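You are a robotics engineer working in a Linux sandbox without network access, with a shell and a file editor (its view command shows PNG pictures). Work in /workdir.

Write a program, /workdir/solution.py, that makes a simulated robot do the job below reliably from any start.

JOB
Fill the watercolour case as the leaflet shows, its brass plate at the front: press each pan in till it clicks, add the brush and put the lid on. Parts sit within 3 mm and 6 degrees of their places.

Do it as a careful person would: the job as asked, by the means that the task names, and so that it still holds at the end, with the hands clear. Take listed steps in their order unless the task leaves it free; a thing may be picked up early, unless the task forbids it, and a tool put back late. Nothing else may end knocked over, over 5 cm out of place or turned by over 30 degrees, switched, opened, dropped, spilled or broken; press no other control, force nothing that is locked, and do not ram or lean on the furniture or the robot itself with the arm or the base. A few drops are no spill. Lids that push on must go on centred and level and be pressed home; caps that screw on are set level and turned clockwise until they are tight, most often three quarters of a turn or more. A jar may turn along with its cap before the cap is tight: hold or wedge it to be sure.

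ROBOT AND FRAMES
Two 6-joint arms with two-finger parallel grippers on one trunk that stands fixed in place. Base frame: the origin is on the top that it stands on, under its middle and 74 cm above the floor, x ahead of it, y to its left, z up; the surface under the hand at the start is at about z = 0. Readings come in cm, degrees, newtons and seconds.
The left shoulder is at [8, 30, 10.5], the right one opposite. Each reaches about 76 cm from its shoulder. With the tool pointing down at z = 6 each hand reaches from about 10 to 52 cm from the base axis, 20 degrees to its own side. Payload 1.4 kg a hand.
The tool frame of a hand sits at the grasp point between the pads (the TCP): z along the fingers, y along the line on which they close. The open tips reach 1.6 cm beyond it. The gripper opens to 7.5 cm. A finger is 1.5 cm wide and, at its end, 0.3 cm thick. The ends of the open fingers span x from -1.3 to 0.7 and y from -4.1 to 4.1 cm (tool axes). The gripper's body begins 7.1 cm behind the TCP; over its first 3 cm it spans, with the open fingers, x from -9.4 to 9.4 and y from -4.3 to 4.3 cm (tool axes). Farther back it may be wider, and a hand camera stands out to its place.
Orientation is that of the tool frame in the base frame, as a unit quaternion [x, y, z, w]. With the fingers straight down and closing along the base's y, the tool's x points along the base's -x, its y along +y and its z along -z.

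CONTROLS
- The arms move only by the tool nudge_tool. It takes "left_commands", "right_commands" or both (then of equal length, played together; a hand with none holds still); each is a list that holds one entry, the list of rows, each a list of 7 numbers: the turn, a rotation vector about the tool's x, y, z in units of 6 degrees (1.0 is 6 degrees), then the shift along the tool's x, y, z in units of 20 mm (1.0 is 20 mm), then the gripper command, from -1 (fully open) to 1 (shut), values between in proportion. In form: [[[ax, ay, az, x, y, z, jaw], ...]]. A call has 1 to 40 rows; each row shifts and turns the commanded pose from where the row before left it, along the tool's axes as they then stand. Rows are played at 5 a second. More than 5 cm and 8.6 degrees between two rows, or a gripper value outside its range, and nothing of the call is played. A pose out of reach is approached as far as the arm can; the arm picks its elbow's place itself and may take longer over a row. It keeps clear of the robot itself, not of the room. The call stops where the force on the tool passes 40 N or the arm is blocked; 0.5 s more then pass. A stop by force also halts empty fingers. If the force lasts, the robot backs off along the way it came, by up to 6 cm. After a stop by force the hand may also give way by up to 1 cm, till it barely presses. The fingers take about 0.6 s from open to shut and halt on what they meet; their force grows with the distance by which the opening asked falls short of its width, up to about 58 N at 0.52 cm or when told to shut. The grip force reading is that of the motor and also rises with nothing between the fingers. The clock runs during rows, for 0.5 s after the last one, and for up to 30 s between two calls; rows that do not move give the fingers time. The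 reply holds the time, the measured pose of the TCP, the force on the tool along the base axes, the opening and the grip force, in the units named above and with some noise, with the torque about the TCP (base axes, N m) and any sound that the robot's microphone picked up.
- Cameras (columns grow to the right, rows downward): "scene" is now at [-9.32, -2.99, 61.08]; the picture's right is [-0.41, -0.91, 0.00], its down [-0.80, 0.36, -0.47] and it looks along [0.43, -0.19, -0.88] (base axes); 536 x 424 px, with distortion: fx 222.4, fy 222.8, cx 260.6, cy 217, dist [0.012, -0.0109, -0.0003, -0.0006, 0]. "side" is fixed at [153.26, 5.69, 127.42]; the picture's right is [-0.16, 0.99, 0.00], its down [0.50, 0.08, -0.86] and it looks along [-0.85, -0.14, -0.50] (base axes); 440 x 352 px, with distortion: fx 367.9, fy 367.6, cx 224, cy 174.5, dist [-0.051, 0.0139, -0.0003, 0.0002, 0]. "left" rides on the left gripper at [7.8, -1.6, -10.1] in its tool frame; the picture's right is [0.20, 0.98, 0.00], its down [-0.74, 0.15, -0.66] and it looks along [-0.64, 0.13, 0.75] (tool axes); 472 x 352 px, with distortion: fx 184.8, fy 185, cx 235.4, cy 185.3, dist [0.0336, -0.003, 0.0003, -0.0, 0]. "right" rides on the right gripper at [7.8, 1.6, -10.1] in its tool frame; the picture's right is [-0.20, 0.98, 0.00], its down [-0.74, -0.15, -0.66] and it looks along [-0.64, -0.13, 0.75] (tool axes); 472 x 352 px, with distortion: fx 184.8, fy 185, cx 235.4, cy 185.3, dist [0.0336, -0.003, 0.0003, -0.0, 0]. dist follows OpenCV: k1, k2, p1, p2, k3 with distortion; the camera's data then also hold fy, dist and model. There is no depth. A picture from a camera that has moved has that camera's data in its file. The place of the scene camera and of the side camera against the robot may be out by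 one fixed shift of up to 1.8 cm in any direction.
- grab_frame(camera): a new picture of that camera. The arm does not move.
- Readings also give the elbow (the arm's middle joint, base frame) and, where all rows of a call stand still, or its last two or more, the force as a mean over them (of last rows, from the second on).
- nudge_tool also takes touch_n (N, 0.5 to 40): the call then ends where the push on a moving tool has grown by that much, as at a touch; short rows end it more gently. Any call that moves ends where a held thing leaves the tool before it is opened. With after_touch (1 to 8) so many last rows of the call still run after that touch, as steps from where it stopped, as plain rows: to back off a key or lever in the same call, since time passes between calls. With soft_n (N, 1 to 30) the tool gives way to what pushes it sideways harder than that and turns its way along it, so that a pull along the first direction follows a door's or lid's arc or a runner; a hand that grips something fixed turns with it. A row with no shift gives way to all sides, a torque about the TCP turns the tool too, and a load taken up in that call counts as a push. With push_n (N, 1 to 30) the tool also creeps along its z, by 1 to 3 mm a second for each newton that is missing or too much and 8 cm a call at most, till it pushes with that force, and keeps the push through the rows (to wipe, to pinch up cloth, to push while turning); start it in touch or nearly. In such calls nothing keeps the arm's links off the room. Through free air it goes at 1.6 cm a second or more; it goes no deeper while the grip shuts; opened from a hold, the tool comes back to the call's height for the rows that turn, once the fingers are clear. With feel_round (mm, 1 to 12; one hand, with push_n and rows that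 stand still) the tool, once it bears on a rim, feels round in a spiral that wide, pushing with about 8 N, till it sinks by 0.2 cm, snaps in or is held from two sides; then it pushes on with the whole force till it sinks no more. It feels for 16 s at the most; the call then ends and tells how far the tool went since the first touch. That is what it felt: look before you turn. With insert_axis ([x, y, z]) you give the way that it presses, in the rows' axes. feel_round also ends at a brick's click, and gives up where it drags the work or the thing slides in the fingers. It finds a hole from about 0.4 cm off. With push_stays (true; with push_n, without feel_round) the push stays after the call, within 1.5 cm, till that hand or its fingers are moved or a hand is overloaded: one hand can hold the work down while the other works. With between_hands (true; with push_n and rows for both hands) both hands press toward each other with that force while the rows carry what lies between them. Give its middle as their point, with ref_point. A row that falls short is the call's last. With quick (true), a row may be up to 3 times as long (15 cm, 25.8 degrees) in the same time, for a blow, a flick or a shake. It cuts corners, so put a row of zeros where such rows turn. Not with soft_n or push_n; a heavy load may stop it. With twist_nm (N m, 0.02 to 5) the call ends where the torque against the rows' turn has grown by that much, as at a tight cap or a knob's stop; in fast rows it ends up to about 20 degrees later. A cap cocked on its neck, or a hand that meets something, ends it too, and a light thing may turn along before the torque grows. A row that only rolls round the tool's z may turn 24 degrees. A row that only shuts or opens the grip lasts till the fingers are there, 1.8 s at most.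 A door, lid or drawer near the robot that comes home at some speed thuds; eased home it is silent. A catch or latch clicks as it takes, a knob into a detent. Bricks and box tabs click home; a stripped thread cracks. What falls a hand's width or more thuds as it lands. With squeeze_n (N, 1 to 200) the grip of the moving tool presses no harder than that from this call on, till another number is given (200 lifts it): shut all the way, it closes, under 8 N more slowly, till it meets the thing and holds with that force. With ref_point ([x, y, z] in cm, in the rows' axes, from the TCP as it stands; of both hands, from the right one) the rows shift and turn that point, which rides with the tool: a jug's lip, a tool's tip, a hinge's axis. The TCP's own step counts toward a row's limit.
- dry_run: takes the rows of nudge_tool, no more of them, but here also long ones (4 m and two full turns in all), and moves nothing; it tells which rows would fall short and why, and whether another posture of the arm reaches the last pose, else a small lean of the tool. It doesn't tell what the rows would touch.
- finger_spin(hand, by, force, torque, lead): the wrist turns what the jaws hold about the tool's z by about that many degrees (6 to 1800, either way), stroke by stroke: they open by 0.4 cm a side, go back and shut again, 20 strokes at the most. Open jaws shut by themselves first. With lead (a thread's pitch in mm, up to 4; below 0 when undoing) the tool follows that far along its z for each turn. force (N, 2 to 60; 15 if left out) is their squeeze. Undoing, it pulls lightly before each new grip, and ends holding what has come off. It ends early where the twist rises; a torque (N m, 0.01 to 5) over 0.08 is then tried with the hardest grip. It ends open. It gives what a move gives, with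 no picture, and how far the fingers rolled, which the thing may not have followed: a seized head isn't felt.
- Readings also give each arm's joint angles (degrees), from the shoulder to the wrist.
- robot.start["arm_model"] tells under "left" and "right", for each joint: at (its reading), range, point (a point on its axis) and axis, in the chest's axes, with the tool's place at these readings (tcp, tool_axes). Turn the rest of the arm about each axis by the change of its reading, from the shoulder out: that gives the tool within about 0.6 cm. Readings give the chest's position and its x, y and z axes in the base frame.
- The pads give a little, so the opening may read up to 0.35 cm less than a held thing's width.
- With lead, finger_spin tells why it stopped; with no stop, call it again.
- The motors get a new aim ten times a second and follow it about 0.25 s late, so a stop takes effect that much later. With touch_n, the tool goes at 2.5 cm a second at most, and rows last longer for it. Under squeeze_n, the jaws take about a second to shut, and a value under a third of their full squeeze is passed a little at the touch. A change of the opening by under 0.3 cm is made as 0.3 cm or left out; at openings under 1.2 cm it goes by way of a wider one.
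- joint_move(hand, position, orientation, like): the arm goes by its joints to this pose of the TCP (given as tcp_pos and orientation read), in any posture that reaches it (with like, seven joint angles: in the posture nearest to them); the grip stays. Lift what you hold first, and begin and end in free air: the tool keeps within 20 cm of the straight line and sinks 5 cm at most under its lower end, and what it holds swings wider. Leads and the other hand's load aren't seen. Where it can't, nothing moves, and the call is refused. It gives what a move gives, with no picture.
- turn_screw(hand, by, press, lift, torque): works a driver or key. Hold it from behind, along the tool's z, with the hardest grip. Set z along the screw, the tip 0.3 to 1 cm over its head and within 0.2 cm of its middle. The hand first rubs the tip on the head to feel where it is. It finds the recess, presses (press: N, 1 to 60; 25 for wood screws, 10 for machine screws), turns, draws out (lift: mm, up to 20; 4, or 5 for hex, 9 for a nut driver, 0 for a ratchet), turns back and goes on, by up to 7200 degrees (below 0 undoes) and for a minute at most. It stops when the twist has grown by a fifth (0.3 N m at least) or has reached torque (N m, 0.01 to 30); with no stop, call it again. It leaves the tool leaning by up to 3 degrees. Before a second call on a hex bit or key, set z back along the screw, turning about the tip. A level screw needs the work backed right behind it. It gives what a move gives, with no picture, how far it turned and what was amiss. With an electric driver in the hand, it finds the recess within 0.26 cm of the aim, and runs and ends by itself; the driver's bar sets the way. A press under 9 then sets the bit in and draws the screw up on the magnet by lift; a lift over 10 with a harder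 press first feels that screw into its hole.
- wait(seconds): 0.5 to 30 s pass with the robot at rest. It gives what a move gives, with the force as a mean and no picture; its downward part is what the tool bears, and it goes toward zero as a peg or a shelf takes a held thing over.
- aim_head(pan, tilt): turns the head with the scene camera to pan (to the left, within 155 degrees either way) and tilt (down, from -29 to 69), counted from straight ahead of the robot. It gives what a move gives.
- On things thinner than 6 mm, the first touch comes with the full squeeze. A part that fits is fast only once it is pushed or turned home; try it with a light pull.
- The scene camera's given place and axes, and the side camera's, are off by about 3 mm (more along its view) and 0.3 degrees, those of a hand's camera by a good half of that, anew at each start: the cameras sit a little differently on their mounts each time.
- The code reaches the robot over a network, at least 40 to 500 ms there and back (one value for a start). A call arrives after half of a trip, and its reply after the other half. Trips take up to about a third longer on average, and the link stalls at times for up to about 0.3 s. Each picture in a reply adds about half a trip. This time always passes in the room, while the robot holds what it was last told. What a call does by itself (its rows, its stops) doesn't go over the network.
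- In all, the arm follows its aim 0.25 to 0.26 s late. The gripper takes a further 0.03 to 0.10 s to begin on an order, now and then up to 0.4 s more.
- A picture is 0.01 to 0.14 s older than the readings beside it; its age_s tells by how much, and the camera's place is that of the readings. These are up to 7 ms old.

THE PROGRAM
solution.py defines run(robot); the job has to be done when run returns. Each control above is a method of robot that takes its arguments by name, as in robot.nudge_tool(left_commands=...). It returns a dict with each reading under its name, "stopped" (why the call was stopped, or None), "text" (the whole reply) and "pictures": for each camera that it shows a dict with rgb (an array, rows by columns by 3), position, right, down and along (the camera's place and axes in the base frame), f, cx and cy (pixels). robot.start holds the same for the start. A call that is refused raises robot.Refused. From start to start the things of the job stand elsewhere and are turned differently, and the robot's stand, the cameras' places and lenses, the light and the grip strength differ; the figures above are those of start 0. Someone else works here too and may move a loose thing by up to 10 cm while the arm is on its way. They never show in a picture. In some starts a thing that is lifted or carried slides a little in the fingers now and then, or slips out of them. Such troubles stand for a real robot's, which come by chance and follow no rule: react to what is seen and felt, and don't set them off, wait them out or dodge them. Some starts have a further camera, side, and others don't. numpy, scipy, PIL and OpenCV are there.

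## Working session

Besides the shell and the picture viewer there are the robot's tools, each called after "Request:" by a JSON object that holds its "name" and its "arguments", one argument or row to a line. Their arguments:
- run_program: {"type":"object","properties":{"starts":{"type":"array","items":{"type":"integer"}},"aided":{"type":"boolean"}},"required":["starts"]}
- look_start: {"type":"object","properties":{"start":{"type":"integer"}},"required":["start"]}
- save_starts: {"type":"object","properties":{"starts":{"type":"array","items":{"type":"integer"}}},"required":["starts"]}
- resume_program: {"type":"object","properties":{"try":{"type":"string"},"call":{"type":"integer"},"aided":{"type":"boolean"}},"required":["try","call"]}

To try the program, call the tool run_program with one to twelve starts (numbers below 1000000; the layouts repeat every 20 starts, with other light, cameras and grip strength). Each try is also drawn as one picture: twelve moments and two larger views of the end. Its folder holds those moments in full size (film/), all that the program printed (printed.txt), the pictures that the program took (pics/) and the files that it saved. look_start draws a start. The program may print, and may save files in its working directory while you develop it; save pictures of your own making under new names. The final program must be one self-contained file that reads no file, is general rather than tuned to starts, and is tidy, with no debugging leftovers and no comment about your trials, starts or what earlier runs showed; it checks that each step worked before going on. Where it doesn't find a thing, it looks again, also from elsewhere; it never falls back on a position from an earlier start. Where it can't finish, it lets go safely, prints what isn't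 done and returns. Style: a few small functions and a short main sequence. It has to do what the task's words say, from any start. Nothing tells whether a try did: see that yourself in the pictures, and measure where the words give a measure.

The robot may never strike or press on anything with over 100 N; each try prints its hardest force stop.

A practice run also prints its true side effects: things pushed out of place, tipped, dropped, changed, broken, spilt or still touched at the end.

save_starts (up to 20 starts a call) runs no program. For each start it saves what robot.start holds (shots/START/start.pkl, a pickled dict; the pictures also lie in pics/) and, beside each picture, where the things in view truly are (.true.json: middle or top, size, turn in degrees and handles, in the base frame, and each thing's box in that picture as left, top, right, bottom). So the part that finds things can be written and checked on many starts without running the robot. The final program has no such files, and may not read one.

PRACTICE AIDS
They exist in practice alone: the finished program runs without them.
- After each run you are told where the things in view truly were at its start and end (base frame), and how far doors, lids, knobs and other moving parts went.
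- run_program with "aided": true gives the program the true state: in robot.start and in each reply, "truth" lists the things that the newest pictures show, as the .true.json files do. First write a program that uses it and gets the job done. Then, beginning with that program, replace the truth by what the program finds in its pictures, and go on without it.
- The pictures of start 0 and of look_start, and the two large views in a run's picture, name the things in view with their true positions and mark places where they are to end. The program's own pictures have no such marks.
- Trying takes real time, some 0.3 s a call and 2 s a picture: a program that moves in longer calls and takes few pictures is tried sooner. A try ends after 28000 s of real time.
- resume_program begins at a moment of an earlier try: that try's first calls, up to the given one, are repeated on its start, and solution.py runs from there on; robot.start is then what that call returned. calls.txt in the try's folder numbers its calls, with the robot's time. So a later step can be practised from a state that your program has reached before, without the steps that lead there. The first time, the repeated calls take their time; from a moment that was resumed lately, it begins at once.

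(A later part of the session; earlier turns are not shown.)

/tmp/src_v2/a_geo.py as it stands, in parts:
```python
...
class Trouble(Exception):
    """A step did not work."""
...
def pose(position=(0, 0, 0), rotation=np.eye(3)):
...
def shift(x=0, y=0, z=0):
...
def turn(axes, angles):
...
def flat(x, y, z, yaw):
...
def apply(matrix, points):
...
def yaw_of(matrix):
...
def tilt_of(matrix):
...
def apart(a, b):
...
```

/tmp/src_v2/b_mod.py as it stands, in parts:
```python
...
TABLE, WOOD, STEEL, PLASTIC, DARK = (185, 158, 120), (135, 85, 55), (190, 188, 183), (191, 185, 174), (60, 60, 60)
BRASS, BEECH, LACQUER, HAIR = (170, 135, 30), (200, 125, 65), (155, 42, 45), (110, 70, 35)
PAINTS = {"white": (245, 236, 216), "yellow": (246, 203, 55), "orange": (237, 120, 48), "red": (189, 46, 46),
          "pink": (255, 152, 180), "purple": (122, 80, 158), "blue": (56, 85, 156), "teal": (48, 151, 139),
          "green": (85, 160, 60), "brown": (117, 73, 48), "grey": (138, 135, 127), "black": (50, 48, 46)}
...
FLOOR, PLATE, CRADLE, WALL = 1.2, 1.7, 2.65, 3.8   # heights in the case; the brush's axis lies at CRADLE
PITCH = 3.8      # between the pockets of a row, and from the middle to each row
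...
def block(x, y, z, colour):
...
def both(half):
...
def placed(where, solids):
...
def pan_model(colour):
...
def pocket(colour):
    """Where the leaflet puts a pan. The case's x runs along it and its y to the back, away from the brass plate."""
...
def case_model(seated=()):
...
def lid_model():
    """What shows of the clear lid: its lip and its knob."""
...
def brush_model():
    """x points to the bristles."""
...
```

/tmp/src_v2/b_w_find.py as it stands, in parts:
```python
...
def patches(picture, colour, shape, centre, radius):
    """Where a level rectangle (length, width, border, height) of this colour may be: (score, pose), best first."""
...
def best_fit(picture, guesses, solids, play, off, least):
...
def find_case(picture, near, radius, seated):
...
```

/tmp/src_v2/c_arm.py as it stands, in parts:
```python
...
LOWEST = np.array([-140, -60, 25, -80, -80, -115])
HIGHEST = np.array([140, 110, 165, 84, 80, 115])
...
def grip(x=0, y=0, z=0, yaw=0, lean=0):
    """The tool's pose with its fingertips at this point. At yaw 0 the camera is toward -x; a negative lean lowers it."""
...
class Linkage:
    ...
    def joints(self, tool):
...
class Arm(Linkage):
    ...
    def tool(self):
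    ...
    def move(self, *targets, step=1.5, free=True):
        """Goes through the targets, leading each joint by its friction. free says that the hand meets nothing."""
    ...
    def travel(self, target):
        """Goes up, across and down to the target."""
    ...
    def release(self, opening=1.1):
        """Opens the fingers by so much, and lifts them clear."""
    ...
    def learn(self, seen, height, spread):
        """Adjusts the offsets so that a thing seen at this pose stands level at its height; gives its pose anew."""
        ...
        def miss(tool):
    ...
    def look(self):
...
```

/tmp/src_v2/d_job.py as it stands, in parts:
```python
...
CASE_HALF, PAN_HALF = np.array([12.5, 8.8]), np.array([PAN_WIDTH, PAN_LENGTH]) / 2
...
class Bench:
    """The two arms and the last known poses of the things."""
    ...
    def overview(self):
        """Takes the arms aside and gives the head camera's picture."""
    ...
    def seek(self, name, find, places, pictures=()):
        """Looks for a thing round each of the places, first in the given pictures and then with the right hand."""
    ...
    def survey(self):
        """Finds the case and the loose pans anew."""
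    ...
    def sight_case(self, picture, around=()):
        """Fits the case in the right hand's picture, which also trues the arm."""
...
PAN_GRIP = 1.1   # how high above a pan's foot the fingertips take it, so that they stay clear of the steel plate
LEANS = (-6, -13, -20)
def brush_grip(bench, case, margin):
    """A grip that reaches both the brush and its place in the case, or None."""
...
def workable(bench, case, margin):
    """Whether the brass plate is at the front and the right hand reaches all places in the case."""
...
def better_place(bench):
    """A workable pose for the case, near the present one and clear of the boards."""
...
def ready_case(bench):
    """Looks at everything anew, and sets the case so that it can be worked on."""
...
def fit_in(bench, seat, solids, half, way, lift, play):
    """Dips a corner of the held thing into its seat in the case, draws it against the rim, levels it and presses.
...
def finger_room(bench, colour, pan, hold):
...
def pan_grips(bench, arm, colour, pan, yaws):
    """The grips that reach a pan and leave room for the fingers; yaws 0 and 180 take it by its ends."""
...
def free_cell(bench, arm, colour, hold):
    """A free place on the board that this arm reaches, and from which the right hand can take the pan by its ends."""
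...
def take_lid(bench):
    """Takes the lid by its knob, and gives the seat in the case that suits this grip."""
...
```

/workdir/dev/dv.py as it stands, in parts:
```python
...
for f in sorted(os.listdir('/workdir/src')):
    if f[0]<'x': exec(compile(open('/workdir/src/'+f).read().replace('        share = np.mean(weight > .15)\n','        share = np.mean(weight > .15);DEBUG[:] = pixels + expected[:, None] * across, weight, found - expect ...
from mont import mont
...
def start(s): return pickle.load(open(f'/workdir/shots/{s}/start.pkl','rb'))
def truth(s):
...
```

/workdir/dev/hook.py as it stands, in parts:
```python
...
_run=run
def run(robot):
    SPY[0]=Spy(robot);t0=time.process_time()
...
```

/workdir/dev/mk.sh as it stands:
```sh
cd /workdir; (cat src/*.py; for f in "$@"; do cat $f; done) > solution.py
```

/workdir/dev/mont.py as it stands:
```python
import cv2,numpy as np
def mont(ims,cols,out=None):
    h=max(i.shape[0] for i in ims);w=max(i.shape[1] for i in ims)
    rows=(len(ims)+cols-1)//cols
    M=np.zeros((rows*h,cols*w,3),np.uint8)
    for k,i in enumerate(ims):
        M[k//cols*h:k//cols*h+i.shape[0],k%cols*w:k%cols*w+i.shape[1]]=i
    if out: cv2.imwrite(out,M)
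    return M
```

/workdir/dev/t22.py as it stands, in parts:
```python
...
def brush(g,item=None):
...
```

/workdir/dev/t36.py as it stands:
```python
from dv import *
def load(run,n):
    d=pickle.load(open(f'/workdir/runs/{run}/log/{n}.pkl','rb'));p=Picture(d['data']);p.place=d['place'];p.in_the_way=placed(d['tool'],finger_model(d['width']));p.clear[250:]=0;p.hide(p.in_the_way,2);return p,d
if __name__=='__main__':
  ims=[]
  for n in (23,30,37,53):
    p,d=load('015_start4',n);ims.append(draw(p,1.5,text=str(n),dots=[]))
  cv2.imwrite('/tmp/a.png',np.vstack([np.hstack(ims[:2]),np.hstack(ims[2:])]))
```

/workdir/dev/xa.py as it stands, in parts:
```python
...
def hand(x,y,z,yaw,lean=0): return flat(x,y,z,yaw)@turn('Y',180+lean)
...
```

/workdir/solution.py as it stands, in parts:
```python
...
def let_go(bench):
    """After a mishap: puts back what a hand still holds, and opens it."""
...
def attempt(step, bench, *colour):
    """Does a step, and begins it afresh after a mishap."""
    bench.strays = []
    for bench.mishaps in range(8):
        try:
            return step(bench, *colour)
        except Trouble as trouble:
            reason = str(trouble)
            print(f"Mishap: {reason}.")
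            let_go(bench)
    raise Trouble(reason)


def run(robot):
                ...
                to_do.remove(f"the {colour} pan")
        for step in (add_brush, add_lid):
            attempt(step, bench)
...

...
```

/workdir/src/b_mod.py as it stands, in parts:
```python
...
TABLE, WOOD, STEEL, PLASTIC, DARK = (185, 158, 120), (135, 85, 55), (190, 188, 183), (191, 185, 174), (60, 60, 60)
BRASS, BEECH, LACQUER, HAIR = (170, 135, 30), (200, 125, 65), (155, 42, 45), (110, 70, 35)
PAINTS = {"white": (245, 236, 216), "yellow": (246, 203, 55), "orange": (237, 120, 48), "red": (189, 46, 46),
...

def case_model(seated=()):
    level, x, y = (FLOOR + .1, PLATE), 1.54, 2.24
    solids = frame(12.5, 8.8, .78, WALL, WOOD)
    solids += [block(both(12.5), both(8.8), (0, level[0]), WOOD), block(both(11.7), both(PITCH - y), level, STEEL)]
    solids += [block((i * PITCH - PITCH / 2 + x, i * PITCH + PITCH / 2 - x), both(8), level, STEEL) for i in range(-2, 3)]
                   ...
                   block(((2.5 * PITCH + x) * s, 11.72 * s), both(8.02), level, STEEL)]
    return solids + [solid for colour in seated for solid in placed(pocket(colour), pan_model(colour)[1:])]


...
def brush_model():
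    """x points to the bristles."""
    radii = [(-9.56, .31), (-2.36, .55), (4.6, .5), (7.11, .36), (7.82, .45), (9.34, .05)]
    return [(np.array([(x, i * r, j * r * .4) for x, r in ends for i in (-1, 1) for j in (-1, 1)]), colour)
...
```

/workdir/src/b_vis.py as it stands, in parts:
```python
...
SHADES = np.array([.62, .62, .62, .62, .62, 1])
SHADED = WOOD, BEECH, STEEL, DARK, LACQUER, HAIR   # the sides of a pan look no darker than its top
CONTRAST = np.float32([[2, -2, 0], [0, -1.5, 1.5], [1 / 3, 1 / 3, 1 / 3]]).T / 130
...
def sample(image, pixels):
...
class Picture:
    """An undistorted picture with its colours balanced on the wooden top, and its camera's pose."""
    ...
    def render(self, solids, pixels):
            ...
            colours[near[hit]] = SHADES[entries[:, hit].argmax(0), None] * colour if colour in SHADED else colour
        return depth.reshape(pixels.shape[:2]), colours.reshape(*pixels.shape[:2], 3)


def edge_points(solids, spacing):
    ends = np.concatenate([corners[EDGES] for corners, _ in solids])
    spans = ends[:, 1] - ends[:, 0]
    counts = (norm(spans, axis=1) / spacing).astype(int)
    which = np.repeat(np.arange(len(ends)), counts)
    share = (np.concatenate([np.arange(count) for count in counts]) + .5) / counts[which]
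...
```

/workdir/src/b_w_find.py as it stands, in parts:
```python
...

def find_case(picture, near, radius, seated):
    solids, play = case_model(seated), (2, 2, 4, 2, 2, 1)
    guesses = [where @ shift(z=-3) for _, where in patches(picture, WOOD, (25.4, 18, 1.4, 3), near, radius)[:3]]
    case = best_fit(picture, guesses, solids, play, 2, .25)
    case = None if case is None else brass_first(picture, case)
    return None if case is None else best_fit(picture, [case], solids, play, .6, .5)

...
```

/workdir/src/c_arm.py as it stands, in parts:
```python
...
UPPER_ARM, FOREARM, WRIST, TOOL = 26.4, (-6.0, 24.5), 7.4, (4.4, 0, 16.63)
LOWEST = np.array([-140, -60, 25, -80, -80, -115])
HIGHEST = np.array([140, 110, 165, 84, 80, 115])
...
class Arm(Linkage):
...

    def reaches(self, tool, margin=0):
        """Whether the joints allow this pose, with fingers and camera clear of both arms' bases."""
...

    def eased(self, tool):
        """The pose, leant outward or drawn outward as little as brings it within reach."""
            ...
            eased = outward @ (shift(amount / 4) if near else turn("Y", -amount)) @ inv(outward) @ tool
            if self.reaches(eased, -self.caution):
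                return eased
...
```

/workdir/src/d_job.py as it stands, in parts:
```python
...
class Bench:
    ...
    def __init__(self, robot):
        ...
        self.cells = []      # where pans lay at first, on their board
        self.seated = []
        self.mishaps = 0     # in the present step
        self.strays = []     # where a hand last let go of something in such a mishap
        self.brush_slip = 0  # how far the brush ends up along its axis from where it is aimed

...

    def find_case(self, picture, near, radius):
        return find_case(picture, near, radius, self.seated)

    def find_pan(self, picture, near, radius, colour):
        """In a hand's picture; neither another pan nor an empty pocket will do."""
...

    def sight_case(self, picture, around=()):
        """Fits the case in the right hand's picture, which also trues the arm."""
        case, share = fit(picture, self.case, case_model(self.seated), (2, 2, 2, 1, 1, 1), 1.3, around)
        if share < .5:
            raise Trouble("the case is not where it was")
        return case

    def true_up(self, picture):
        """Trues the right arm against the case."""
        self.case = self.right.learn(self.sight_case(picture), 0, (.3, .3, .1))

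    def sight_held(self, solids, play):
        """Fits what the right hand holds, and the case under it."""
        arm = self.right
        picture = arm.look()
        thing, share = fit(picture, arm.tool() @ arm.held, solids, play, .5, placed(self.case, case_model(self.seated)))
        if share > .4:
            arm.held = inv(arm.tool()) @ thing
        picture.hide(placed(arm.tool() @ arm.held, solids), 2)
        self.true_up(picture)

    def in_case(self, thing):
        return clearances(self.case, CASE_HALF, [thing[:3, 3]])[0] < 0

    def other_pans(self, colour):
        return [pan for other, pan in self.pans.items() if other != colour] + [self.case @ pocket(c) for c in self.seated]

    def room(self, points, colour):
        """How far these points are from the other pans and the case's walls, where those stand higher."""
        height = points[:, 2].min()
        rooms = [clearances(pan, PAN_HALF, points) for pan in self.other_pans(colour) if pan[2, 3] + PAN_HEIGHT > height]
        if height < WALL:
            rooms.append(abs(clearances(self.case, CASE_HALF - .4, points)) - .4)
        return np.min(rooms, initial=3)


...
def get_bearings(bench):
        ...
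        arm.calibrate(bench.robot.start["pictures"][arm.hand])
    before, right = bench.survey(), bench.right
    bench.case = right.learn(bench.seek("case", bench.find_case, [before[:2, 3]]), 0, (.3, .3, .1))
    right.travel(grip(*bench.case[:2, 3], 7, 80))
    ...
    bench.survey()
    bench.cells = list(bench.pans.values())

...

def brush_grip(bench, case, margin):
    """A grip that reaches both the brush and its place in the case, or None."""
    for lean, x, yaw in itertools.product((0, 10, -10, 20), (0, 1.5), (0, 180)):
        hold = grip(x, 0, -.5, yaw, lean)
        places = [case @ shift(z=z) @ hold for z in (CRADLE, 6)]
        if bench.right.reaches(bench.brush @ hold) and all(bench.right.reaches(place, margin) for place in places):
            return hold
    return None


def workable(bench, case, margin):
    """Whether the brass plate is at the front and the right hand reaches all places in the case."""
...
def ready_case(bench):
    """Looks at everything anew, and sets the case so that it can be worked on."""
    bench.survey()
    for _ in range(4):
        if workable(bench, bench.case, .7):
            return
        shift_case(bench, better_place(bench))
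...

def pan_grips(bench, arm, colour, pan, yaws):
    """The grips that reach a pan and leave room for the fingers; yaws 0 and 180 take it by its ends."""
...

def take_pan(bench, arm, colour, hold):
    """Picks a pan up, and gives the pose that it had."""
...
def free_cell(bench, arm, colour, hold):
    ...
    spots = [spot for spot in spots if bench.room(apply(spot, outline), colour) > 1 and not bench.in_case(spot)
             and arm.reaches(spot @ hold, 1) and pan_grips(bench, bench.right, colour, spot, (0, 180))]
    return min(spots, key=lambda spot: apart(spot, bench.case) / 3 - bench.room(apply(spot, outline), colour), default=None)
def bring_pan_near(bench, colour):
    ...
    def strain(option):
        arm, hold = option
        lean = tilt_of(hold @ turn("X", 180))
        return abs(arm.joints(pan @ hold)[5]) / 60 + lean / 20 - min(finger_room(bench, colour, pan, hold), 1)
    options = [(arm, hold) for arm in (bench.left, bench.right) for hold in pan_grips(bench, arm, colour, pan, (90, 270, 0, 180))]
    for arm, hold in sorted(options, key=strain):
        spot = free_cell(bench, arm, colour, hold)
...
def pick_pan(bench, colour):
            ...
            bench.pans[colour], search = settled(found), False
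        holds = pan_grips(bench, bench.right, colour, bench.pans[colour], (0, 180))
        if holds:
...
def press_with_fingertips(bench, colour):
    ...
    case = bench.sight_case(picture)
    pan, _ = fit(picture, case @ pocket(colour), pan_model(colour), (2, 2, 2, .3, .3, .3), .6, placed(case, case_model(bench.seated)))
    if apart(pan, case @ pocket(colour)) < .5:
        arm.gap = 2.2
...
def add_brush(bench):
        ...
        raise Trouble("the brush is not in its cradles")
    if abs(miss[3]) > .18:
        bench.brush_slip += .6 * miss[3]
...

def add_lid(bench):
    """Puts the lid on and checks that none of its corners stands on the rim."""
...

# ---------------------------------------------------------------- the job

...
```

```bash
cd /workdir && python3 - <<'E'
def sub(p,old,new):
    s=open(p).read();assert s.count(old)==1,(p,old,s.count(old));open(p,'w').write(s.replace(old,new))
m,v,f,a,j=['src/'+x+'.py' for x in('b_mod','b_vis','b_w_find','c_arm','d_job')]
sub(m,'def case_model(seated=()):\n    level, x, y = (FLOOR + .1, PLATE), 1.54, 2.24\n','def case_model(seated=(), covered=False):\n    sheet, steel, x, y = (FLOOR + .1, PLATE), DULL if covered else STEEL, 1.54, 2.24\n')
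s=open(m).read();i=s.index('    solids += [block(both(12.5)');k=s.index('    return solids + [solid for colour')
s=s[:i]+s[i:k].replace('level','sheet').replace('STEEL','steel')+s[k:];open(m,'w').write(s)
sub(m,'BRASS, BEECH, LACQUER, HAIR = (170, 135, 30), ','DULL, BEECH, LACQUER, HAIR = (100, 98, 95), ')
sub(m,'[(-9.56, .31), (-2.36, .55), (4.6, .5), (7.11, .36), (7.82, .45), (9.34, .05)]','[(-9.64, .31), (-2.44, .55), (4.52, .5), (7.03, .36), (7.74, .45), (9.26, .05)]')
sub(v,'SHADED = WOOD, BEECH, STEEL, DARK,','SHADED = WOOD, BEECH, STEEL, DULL, DARK,')
sub(v,'''        return depth.reshape(pixels.shape[:2]), colours.reshape(*pixels.shape[:2], 3)
''','''        return depth.reshape(pixels.shape[:2]), colours.reshape(*pixels.shape[:2], 3)

    def mismatch(self, solids):
        """How unlike the picture is to these solids on the bare top."""
        pixels = np.dstack(np.meshgrid(*(np.arange(2., size, 4) for size in self.clear.shape[::-1])))
        difference = (self.render(solids, pixels)[1] - sample(self.rgb, pixels)) @ CONTRAST
        return np.sum(np.minimum(norm(difference, axis=2), 1) * sample(self.clear, pixels))
''')
sub(f,'''def find_case(picture, near, radius, seated):
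    solids, play = case_model(seated), (2, 2, 4, 2, 2, 1)
    guesses = [where @ shift(z=-3) for _, where in patches(picture, WOOD, (25.4, 18, 1.4, 3), near, radius)[:3]]
''','''def find_case(picture, near, radius, solids):
    rings, play = patches(picture, WOOD, (25.4, 18, 1.4, 3), near, radius)[:3], (2, 2, 4, 2, 2, 1)
    guesses = [where @ flat(0, 0, -3, yaw) for _, where in rings for yaw in (0, 180)]
''')
sub(f,'best_fit(picture, [case], solids, play, .6, .5)','best_fit(picture, [case], solids, play, .6, .45)')
E
grep -n BRASS src/*.py; cd dev; cat > t59.py <<'E'
from t36 import *
import glob,re
R=[]
for run in sorted(glob.glob('/workdir/runs/018_start*')):
    L=open(run+'/trace.txt').read().split('\n');lid=False;k=0
    for i,l in enumerate(L):
        lid=lid or '> add_lid' in l
        m=re.search(r'# look (\d+) right',l)
        if m and re.search(r'fit (1[5-9]|[2-5]\d) ',L[i+1]+L[i+2]):
            k+=1
            if k%2 and not lid: continue
            p,d=load(run.split('/')[-1],int(m[1]));S=case_model(d['seated'],lid);ar=[]
            if d['held'] is not None: p.hide(placed(d['tool']@d['held'],lid_model() if lid else brush_model() if len(d['seated'])==12 else pan_model('red')),2)
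            elif lid: ar=placed(d['case']@shift(z=3.3),lid_model())
            T,q=fit(p,d['case'],S,(2,2,2,1,1,1),1.8,ar)
            e=[p.mismatch(placed(T@shift(x),S)) for x in (0,-PITCH,PITCH)]
            R.append((min(e[1:])-e[0],e[1]-e[0],e[2]-e[0],q,len(d['seated']),int(run.split('start')[1]),int(m[1])))
R=np.array(R);print(len(R));print(R[np.argsort(R[:,0])][:10]);print(R[np.argsort(R[:,3])][:8])
E
time python3 t59.py
```

```text
143
[[ 26.85  26.85 223.41   0.81   0.     0.    16.  ]
 [ 33.36 146.68  33.36   0.83   0.    18.    16.  ]
 [ 42.66  42.66 184.21   0.83   0.    12.    18.  ]
 [ 44.31  44.31 122.19   0.91   0.    16.    20.  ]
 [ 56.24  56.24  61.04   0.85   0.    16.    42.  ]
 [ 60.48 224.56  60.48   0.89   0.     2.    16.  ]
 [ 66.71  83.91  66.71   0.92   0.    18.    38.  ]
 [ 77.97  83.63  77.97   0.91   0.    12.    39.  ]
 [ 78.03  78.03 127.14   0.86   2.    16.   107.  ]
 [ 78.5   80.08  78.5    0.87   0.     0.    37.  ]]
[[ 807.27 1178.74  807.27    0.61   12.     10.    531.  ]
 [ 839.61 1178.44  839.61    0.62   12.     10.    583.  ]
 [1048.07 1099.53 1048.07    0.65   12.      1.    462.  ]
 [1026.85 1218.05 1026.85    0.65   12.      2.    570.  ]
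 [ 853.37 1101.75  853.37    0.67   12.     12.    455.  ]
 [ 879.24 1067.8   879.24    0.67   12.     14.    425.  ]
 [ 926.93 1061.5   926.93    0.68   12.      0.    508.  ]
 [ 444.73  444.73  518.42    0.71   12.     14.    440.  ]]
real	0m19.856s
user	0m33.605s
sys	0m0.626s
```

```bash
cd /workdir && cat > dev/sub.py <<'E'
def sub(p,old,new):
    s=open(p).read();assert s.count(old)==1,(p,old,s.count(old));open(p,'w').write(s.replace(old,new))
def between(p,a,b,new):
    s=open(p).read();assert s.count(a)==1,(a,s.count(a));i=s.index(a);k=s.index(b,i);open(p,'w').write(s[:i]+new+s[k:])
g,m,v,f,a,j=['/workdir/src/'+x+'.py' for x in('a_geo','b_mod','b_vis','b_w_find','c_arm','d_job')]
E
cd dev && python3 - <<'E'
from sub import *
sub(a,'LOWEST = np.array([-140, -60, 25, -80, -80, -115])','LOWEST = np.array([-140, -60, 40, -80, -80, -115])   # an elbow stretched farther than this moves poorly')
between(a,'    def reaches(self','    def eased','''    def slack(self, tool):
        """About how many cm this pose is from the joints' limits, and from where fingers or camera meet a base."""
        q, foot, other_foot = self.joints(tool) - self.offsets, pose(self.base), pose(self.base * [1, -1, 1])
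        return min(*(q - LOWEST) / [2, 2, 5, 2, 2, 2], *(HIGHEST - q) / 2, apart(tool, foot) - 14.5,
                   apart(tool @ self.mount, foot) - 10, apart(tool, other_foot) - 24)

    def reaches(self, tool, margin):
        return self.slack(tool) > margin + self.caution

''')
sub(a,'if self.reaches(eased, -self.caution):','if self.slack(eased) > 0:')
between(j,'    def find_case(self','    def find_pan','''    def case_model(self):
        return case_model(self.seated, self.covered)

    def find_case(self, picture, near, radius):
        return find_case(picture, near, radius, self.case_model())

''')
sub(j,"        self.seated = []\n","        self.seated = []\n        self.covered = False   # whether the lid is over the case\n")
sub(j,"self.brush_slip = 0  #","self.brush_slip = -.2  #")
between(j,'    def sight_case(self','    def in_case','''    def sight_case(self, picture, around=()):
        """Fits the case in the right hand's picture, and makes sure that the fit is not out by a pocket."""
        solids = self.case_model()
        case, share = fit(picture, self.case, solids, (2, 2, 2, 1, 1, 1), 1.8, around)
        if share < .5 or np.argmin([picture.mismatch(placed(case @ shift(x), solids)) for x in (0, *both(PITCH))]):
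            raise Trouble("the case is not where it was")
        return case

    def true_up(self, picture):
        """Trues the right arm against the case, and keeps the head camera in step with it."""
        case = self.right.learn(self.sight_case(picture), 0, (.3, .3, .1))
        self.head_error[:2] += (self.case - case)[:2, 3] / 2
        self.case = case

    def align(self):
        """Finds the case with the right hand, and measures how far off the head camera sees it."""
        before, arm = self.survey(), self.right
        self.case = arm.learn(self.seek("case", self.find_case, [before[:2, 3]]), 0, (.3, .3, .1))
        arm.travel(grip(*self.case[:2, 3], 7, 80))
        by_hand = arm.learn(self.sight_case(arm.look()), 0, (.3, .3, .1))
        if apart(before, self.survey()) > .6:
            raise Trouble("the case was moved")
        self.head_error += (before - by_hand)[:3, 3]

    def sight_held(self, solids, play):
        """Fits what the right hand holds, and the case under it."""
        arm = self.right
        picture = arm.look()
        thing, share = fit(picture, arm.tool() @ arm.held, solids, play, .5, placed(self.case, self.case_model()))
        if share > .4:
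            arm.held = inv(arm.tool()) @ thing
        picture.hide(placed(arm.tool() @ arm.held, solids), 2)
        self.true_up(picture)

''')
between(j,'    before, right = bench.survey(), bench.right\n','    bench.cells =','''    bench.align()
    bench.survey()
    bench.lid = bench.seek("lid", find_lid, [bench.case[:2, 3] - [0, 27]], [bench.overview()])
    bench.brush = bench.seek("brush", find_brush, [bench.lid[:2, 3] - [0, 10]])
    bench.survey()
''')
between(j,'def brush_grip','def workable','''def brush_grip(bench, case, margin):
    """A grip that reaches both the brush and its place in the case, or None."""
    arm = bench.right
    holds = [grip(x, 0, -.5, yaw, lean) for lean in (0, 10, -10, 20, -20) for x in (0, 1.5) for yaw in (0, 180)]
    holds = [hold for hold in holds if arm.slack(bench.brush @ hold) > -2.5
             and all(arm.reaches(case @ shift(z=z) @ hold, margin) for z in (CRADLE, 6))]
    return max(holds, key=lambda hold: min(arm.slack(bench.brush @ hold), 1), default=None)


''')
sub(j,'''    """Looks at everything anew, and sets the case so that it can be worked on."""
    bench.survey()
''','''    """Looks at everything anew, and sets the case so that it can be worked on."""
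    if bench.mishaps in (3, 6):
        bench.align()
    bench.survey()
''')
sub(j,'if workable(bench, bench.case, .7):','if bench.covered or workable(bench, bench.case, .7):')
between(j,'def pan_grips','def take_pan','''def pan_grips(bench, arm, colour, pan, yaws=(0, 180), leans=LEANS, margin=1.5):
    """The grips that reach a pan and leave room for the fingers; yaws 0 and 180 take it by its ends."""
    holds = [grip(0, 0, PAN_GRIP, yaw, lean) for lean in leans for yaw in yaws]
    if arm is bench.right and apart(pan, bench.left.home) < 18:
        return []
    return [hold for hold in holds if arm.reaches(pan @ hold, margin) and finger_room(bench, colour, pan, hold) > .35]


''')
sub(j,'pan_grips(bench, bench.right, colour, spot, (0, 180))','pan_grips(bench, bench.right, colour, spot)')
sub(j,'bench.pans[colour], (0, 180))','bench.pans[colour])')
between(j,'        lean = tilt_of(hold @ turn("X", 180))','    for arm, hold in sorted(options','''        roll, lean = abs(arm.joints(pan @ hold)[5]), tilt_of(hold @ turn("X", 180))
        return roll / 60 + lean / 20 - min(finger_room(bench, colour, pan, hold), 1) - 2 * min(arm.slack(pan @ hold), 2)

    options = [(arm, hold) for arm in (bench.left, bench.right)
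               for hold in pan_grips(bench, arm, colour, pan, (90, 270, 0, 180), LEANS + (8,), -2)]
''')
sub(j,'placed(case, case_model(bench.seated)))\n    if apart(pan','placed(case, bench.case_model()))\n    if apart(pan')
s=open(j).read().replace('case_model(bench.seated)','bench.case_model()');open(j,'w').write(s)
sub(j,'if abs(miss[3]) > .18:','if abs(miss[3]) > .17:')
between(j,'def add_lid','# ---------------------------------------------------------------- the job','''def lid_is_home(bench, seat):
    """Whether the lid is centred with none of its corners on the rim; looks from another side if it does not show well."""
    arm, solids = bench.right, lid_model()
    outline = [(x, y, 0) for x in both(CASE_HALF[0]) for y in both(CASE_HALF[1])]
    for yaw in (30, 90, 150):
        arm.travel(bench.case @ grip(z=10.7, yaw=yaw))
        picture = arm.look()
        with suppress(Trouble):
            case = bench.sight_case(picture, placed(bench.case @ seat, solids))
            lid, share = fit(picture, case @ seat, solids, (2, 2, 2, .5, .5, .5), .8, placed(case, bench.case_model()))
            if share > .45:
                return apply(inv(case @ seat) @ lid, outline)[:, 2].max() < .38 and apart(lid, case) < .3
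    return False


def add_lid(bench):
    arm = bench.right
    ready_case(bench)
    seat = take_lid(bench)
    bench.covered = True
    fit_in(bench, seat, lid_model(), CASE_HALF - .85, np.array([1, 1]) * (-1) ** bench.mishaps, .6, (2, 2, 2, .2, .2, .2))
    bench.strays = [arm.tool()[:2, 3]]
    arm.release(2)
    arm.move(shift(z=4) @ arm.tool())
    if not lid_is_home(bench, seat):
        raise Trouble("the lid is not home")


''')
E
grep -n 'reaches(' ../src/*.py | cut -c1-170
```

```text
../src/c_arm.py:99:    def reaches(self, tool, margin):
../src/d_job.py:169:             and all(arm.reaches(case @ shift(z=z) @ hold, margin) for z in (CRADLE, 6))]
../src/d_job.py:176:    return (abs(wrap(yaw_of(case) + 90)) < 30 and all(bench.right.reaches(place, margin) for place in places)
../src/d_job.py:205:        if all(arm.reaches(shift(z=2) @ station @ hold, 1.5) for station in stations):
../src/d_job.py:273:    return [hold for hold in holds if arm.reaches(pan @ hold, margin) and finger_room(bench, colour, pan, hold) > .35]
../src/d_job.py:300:             and arm.reaches(spot @ hold, 1) and pan_grips(bench, bench.right, colour, spot)]
../src/d_job.py:423:        return max(abs(arm.joints(tool)[5]) + 180 * (not arm.reaches(tool, 1)) for tool in tools)
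```

```bash
cd /workdir/dev && cat > t60.py <<'E'
from t36 import *
from PIL import Image
import glob,re
def shaded(S,c): return [(a,c if b==STEEL else b) for a,b in S]
C=[(190,188,184),(150,148,145),(135,133,130),(120,118,115)];SHADED+=tuple(C)
for run in sorted(glob.glob('/workdir/runs/018_start*'))[:5]:
    txt=open(run+'/trace.txt').read()
    if '> add_lid' not in txt: continue
    L=txt[txt.index('> add_brush'):txt.index('> add_lid')].split('\n');k=0
    for i,l in enumerate(L):
        m=re.search(r'# look (\d+) right',l)
        if m and ('fit 51' in L[i+1]+L[i+2]) and k<3:
            k+=1;p,d=load(run.split('/')[-1],int(m[1]));S=case_model(d['seated']);ar=[]
            if d['held'] is not None: p.hide(placed(d['tool']@d['held'],brush_model()),2)
            o=[fit(p,d['case'],shaded(S,c),(2,2,2,1,1,1),1.8,ar) for c in C]
            print(run[-11:],m[1],np.array([q for T,q in o]),np.array([norm((T-o[0][0])[:3,3]) for T,q in o[1:]]))
    fs=sorted(glob.glob(run+'/pics/*scene.json'));print(len(fs))
    for f in fs[-1:]+fs[:1]:
        j=json.load(open(f));j['rgb']=np.array(Image.open(f[:-4]+'png').convert('RGB'));p=Picture(j)
        T=find_case(p,d['case'][:2,3],24,shaded(S,C[2]))
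        print(f[-14:],None if T is None else np.array([fit(p,T,shaded(S,c),(2,2,4,2,2,1),.6)[1] for c in C]))
E
python3 t60.py
```

```text
/018_start0 473 [0.82 0.88 0.91 0.92] [0.01 0.01 0.01]
/018_start0 475 [0.8  0.87 0.89 0.89] [0.01 0.01 0.01]
/018_start0 482 [0.69 0.74 0.76 0.79] [0.01 0.01 0.01]
28
555_scene.json [0.41 0.54 0.62 0.68]
000_scene.json None
/018_start1 453 [0.76 0.83 0.86 0.87] [0.02 0.02 0.01]
/018_start1 455 [0.78 0.85 0.87 0.89] [0.01 0.01 0.01]
/018_start1 462 [0.66 0.7  0.73 0.75] [0.01 0.01 0.  ]
27
531_scene.json [0.38 0.52 0.56 0.62]
000_scene.json None
018_start10 522 [0.77 0.82 0.86 0.88] [0.02 0.03 0.03]
018_start10 524 [0.74 0.81 0.84 0.86] [0.01 0.01 0.01]
018_start10 531 [0.61 0.64 0.67 0.71] [0.01 0.01 0.01]
36
753_scene.json [0.38 0.49 0.52 0.54]
000_scene.json None
018_start12 446 [0.82 0.87 0.89 0.9 ] [0.02 0.02 0.01]
018_start12 448 [0.79 0.87 0.88 0.89] [0.01 0.01 0.01]
018_start12 455 [0.67 0.72 0.74 0.76] [0.01 0.01 0.01]
25
500_scene.json [0.35 0.53 0.59 0.62]
000_scene.json None
018_start14 416 [0.77 0.85 0.88 0.9 ] [0.02 0.02 0.02]
018_start14 418 [0.76 0.85 0.87 0.89] [0.02 0.02 0.01]
018_start14 425 [0.67 0.71 0.73 0.76] [0.01 0.01 0.01]
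24
467_scene.json [0.36 0.5  0.55 0.59]
000_scene.json None
```

```bash
cd /workdir/dev && python3 - <<'E'
from sub import *
sub(m,'def case_model(seated=(), covered=False):\n    sheet, steel, x, y = (FLOOR + .1, PLATE), DULL if covered else STEEL, 1.54, 2.24\n','def case_model(seated=()):\n    sheet, x, y = (FLOOR + .1, PLATE), 1.54, 2.24\n    steel = DULL if len(seated) == len(PAINTS) else STEEL   # the pans and the lid shade it\n')
sub(m,'(100, 98, 95)','(110, 108, 105)')
sub(j,'''    def case_model(self):
        return case_model(self.seated, self.covered)

''','')
s=open(j).read().replace('self.case_model()','case_model(self.seated)').replace('bench.case_model()','case_model(bench.seated)');open(j,'w').write(s)
sub(j,"        self.covered = False   # whether the lid is over the case\n","")
sub(j,"    bench.covered = True\n","")
sub(j,'if bench.covered or workable','if workable')
sub(j,'''    arm = bench.right
    ready_case(bench)
    seat = take_lid''','''    arm = bench.right
    if bench.strays:   # the lid may lie on the case, which then must not be carried
        bench.survey()
    else:
        ready_case(bench)
    seat = take_lid''')
sub(j,'        self.head_error += (before - by_hand)[:3, 3]\n','        self.case, self.head_error = by_hand, self.head_error + (before - by_hand)[:3, 3]\n')
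sub(j,'    bench.align()\n    bench.survey()\n    bench.lid','    bench.align()\n    bench.lid')
E
cat > t61.py <<'E'
from dv import *
class R:pass
for s in range(20):
    r=R();r.start=start(s);t=truth(s);b=Bench(r)
    P=lambda v,z,dy=0:flat(*(v.get('centre') or v.get('middle'))[:2],z,v['yaw']+dy)
    b.case=P(t['watercolour case'],0);b.lid=[P(v,.9) for n,v in t.items() if 'lid' in n and 'board' not in n][0];b.brush=[P(v,2.2) for n,v in t.items() if 'brush' in n and 'board' not in n][0]
    b.pans={c:P(v,.9) for c in PAINTS for n,v in t.items() if n.startswith(c+' w')};b.cells=list(b.pans.values())
    w=workable(b,b.case,.7);g=b.case if w else better_place(b);b.case=g
    h=brush_grip(b,g,0);o=[]
    for c in list(b.pans):
        if pan_grips(b,b.right,c,b.pans[c]): o.append('.')
        else:
            op=[(a.slack(b.pans[c]@h),a.hand[0]) for a in (b.left,b.right) for h in pan_grips(b,a,c,b.pans[c],(90,270,0,180),LEANS+(8,),-2) if free_cell(b,a,c,h) is not None]
            o.append('%.1f%s'%max(op) if op else 'XXX')
        del b.pans[c]
    print(s,w,g[:2,3],round(yaw_of(g)),'brush %.1f'%b.right.slack(b.brush@h),round(tilt_of(h)),*o)
E
python3 t61.py
```

```text
0 False [ 28.  -17.2] -90 brush 6.8 180 . . 13.3l 10.4l . . 13.4l 7.3l 10.3l 15.0l 12.1l .
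1 False [ 27.  -25.3] -90 brush 4.0 180 . . 14.1l . . . 14.9l 6.8l . 14.7l 12.1l .
2 True [ 35.  -15.5] -92 brush 10.3 180 . . 14.2l 8.1l 9.5l . 15.2l 5.2l 11.7l 13.3l 13.2l .
3 True [ 36.3 -19.5] -99 brush 5.6 180 . . 12.0l . . . . 10.1l 8.2l 14.7l 10.5l .
4 True [ 28.8 -16.5] -87 brush 8.2 180 . . 14.0l 9.9l . . 15.2l 7.1l 10.6l 13.8l 12.6l .
5 False [ 30.  -19.4] -90 brush 7.9 180 . . 14.3l 8.4l . . . 4.7l . 12.2l 13.6l .
6 True [ 30.  -18.3] -90 brush 11.9 180 . . 14.4l 8.1l . . . 4.3l . 10.5l 12.8l .
7 True [ 30.3 -16.6] -93 brush 7.6 180 . . 13.8l 10.3l . . 15.3l 6.7l 10.5l 14.3l 12.5l .
8 True [ 32.6 -23. ] -90 brush 4.9 170 . . 12.0l 14.7l . . 13.9l 10.8l . 14.9l 10.2l .
9 True [ 29.1 -19.9] -98 brush 10.9 180 . . 14.5l 10.1l . . . 6.0l . 12.9l 13.0l .
10 True [ 31.8 -16.6] -94 brush 10.3 180 . . 13.6l 9.1l 9.0l . 15.3l 6.4l 11.2l 14.4l 12.7l .
11 False [ 30.  -13.5] -90 brush 2.6 180 . . 12.8l 10.7l . . 14.6l 7.9l 10.1l 14.1l 11.8l .
12 False [ 29.  -26.9] -90 brush 3.0 170 . . 12.2l . . . 13.1l 12.0l . 15.3l 9.4l .
13 False [ 27.  -19.3] -90 brush 7.8 180 . . 12.2l . . . 15.0l 9.4l 8.9l 14.8l 10.9l .
14 True [ 25.7 -26. ] -96 brush 8.9 180 . . 15.3l . . . . 5.6l . 10.8l 13.9l .
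15 False [ 30.  -19.2] -90 brush 9.2 180 . . 12.8l . . . . 9.2l . 14.3l 11.1l .
16 False [ 24.  -20.1] -70 brush 11.2 180 . . 15.3l 4.8l . . . 0.7l . 8.0l . 9.9l
17 False [ 29.  -23.9] -90 brush 6.1 180 . . 13.1l . . . 13.5l 11.3l . 15.1l 9.7l .
18 True [29.1 -9.7] -91 brush 2.7 160 XXX . 14.5l 5.6l 11.4l . 13.5l 5.7l 13.1l 12.5l 14.1l 8.6l
19 True [ 33.4 -20.2] -79 brush 9.0 180 . . 14.0l . . . 14.9l 4.0l 10.5l 13.6l 12.6l .
```

```bash
cd /workdir/dev && python3 - <<'E'
from sub import *
between(j,'def run(robot):','        for step in (add_brush','''def easiest_first(bench, colours):
    """Pans that the right hand can take at once come first: they leave room on the board for the others."""
    def effort(colour):
        pan = bench.pans.get(colour, bench.case)
        return not pan_grips(bench, bench.right, colour, pan), apart(pan, pose(bench.right.base))

    return sorted(colours, key=effort)


def run(robot):
    bench, colours = Bench(robot), list(PAINTS)
    to_do = [f"the {colour} pan" for colour in colours] + ["the brush", "the lid"]
    try:
        attempt(get_bearings, bench)
        for first in range(0, len(colours), 3):   # the leaflet adds three pans in each of its steps
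            for colour in easiest_first(bench, colours[first:first + 3]):
                attempt(add_pan, bench, colour)
                to_do.remove(f"the {colour} pan")
''')
sub(j,'''    bench.strays = []
    for bench.mishaps in range(8):
        try:
            return step(bench, *colour)
        except Trouble as trouble:
            reason = str(trouble)
            print(f"Mishap: {reason}.")
            let_go(bench)
    raise Trouble(reason)
''','''    bench.mishaps, bench.strays = 0, []
    while True:
        try:
            return step(bench, *colour)
        except Trouble as trouble:
            print(f"Mishap: {trouble}.")
            let_go(bench)
            bench.mishaps += 1
            if bench.mishaps == 8:
                raise
''')
E
cd .. && sh dev/mk.sh dev/hook.py && python3 -c "
import ast;ast.parse(open('solution.py').read())" && python3 -m pyflakes solution.py 2>&1 | head
```

```text
python3.13: No module named pyflakes
```

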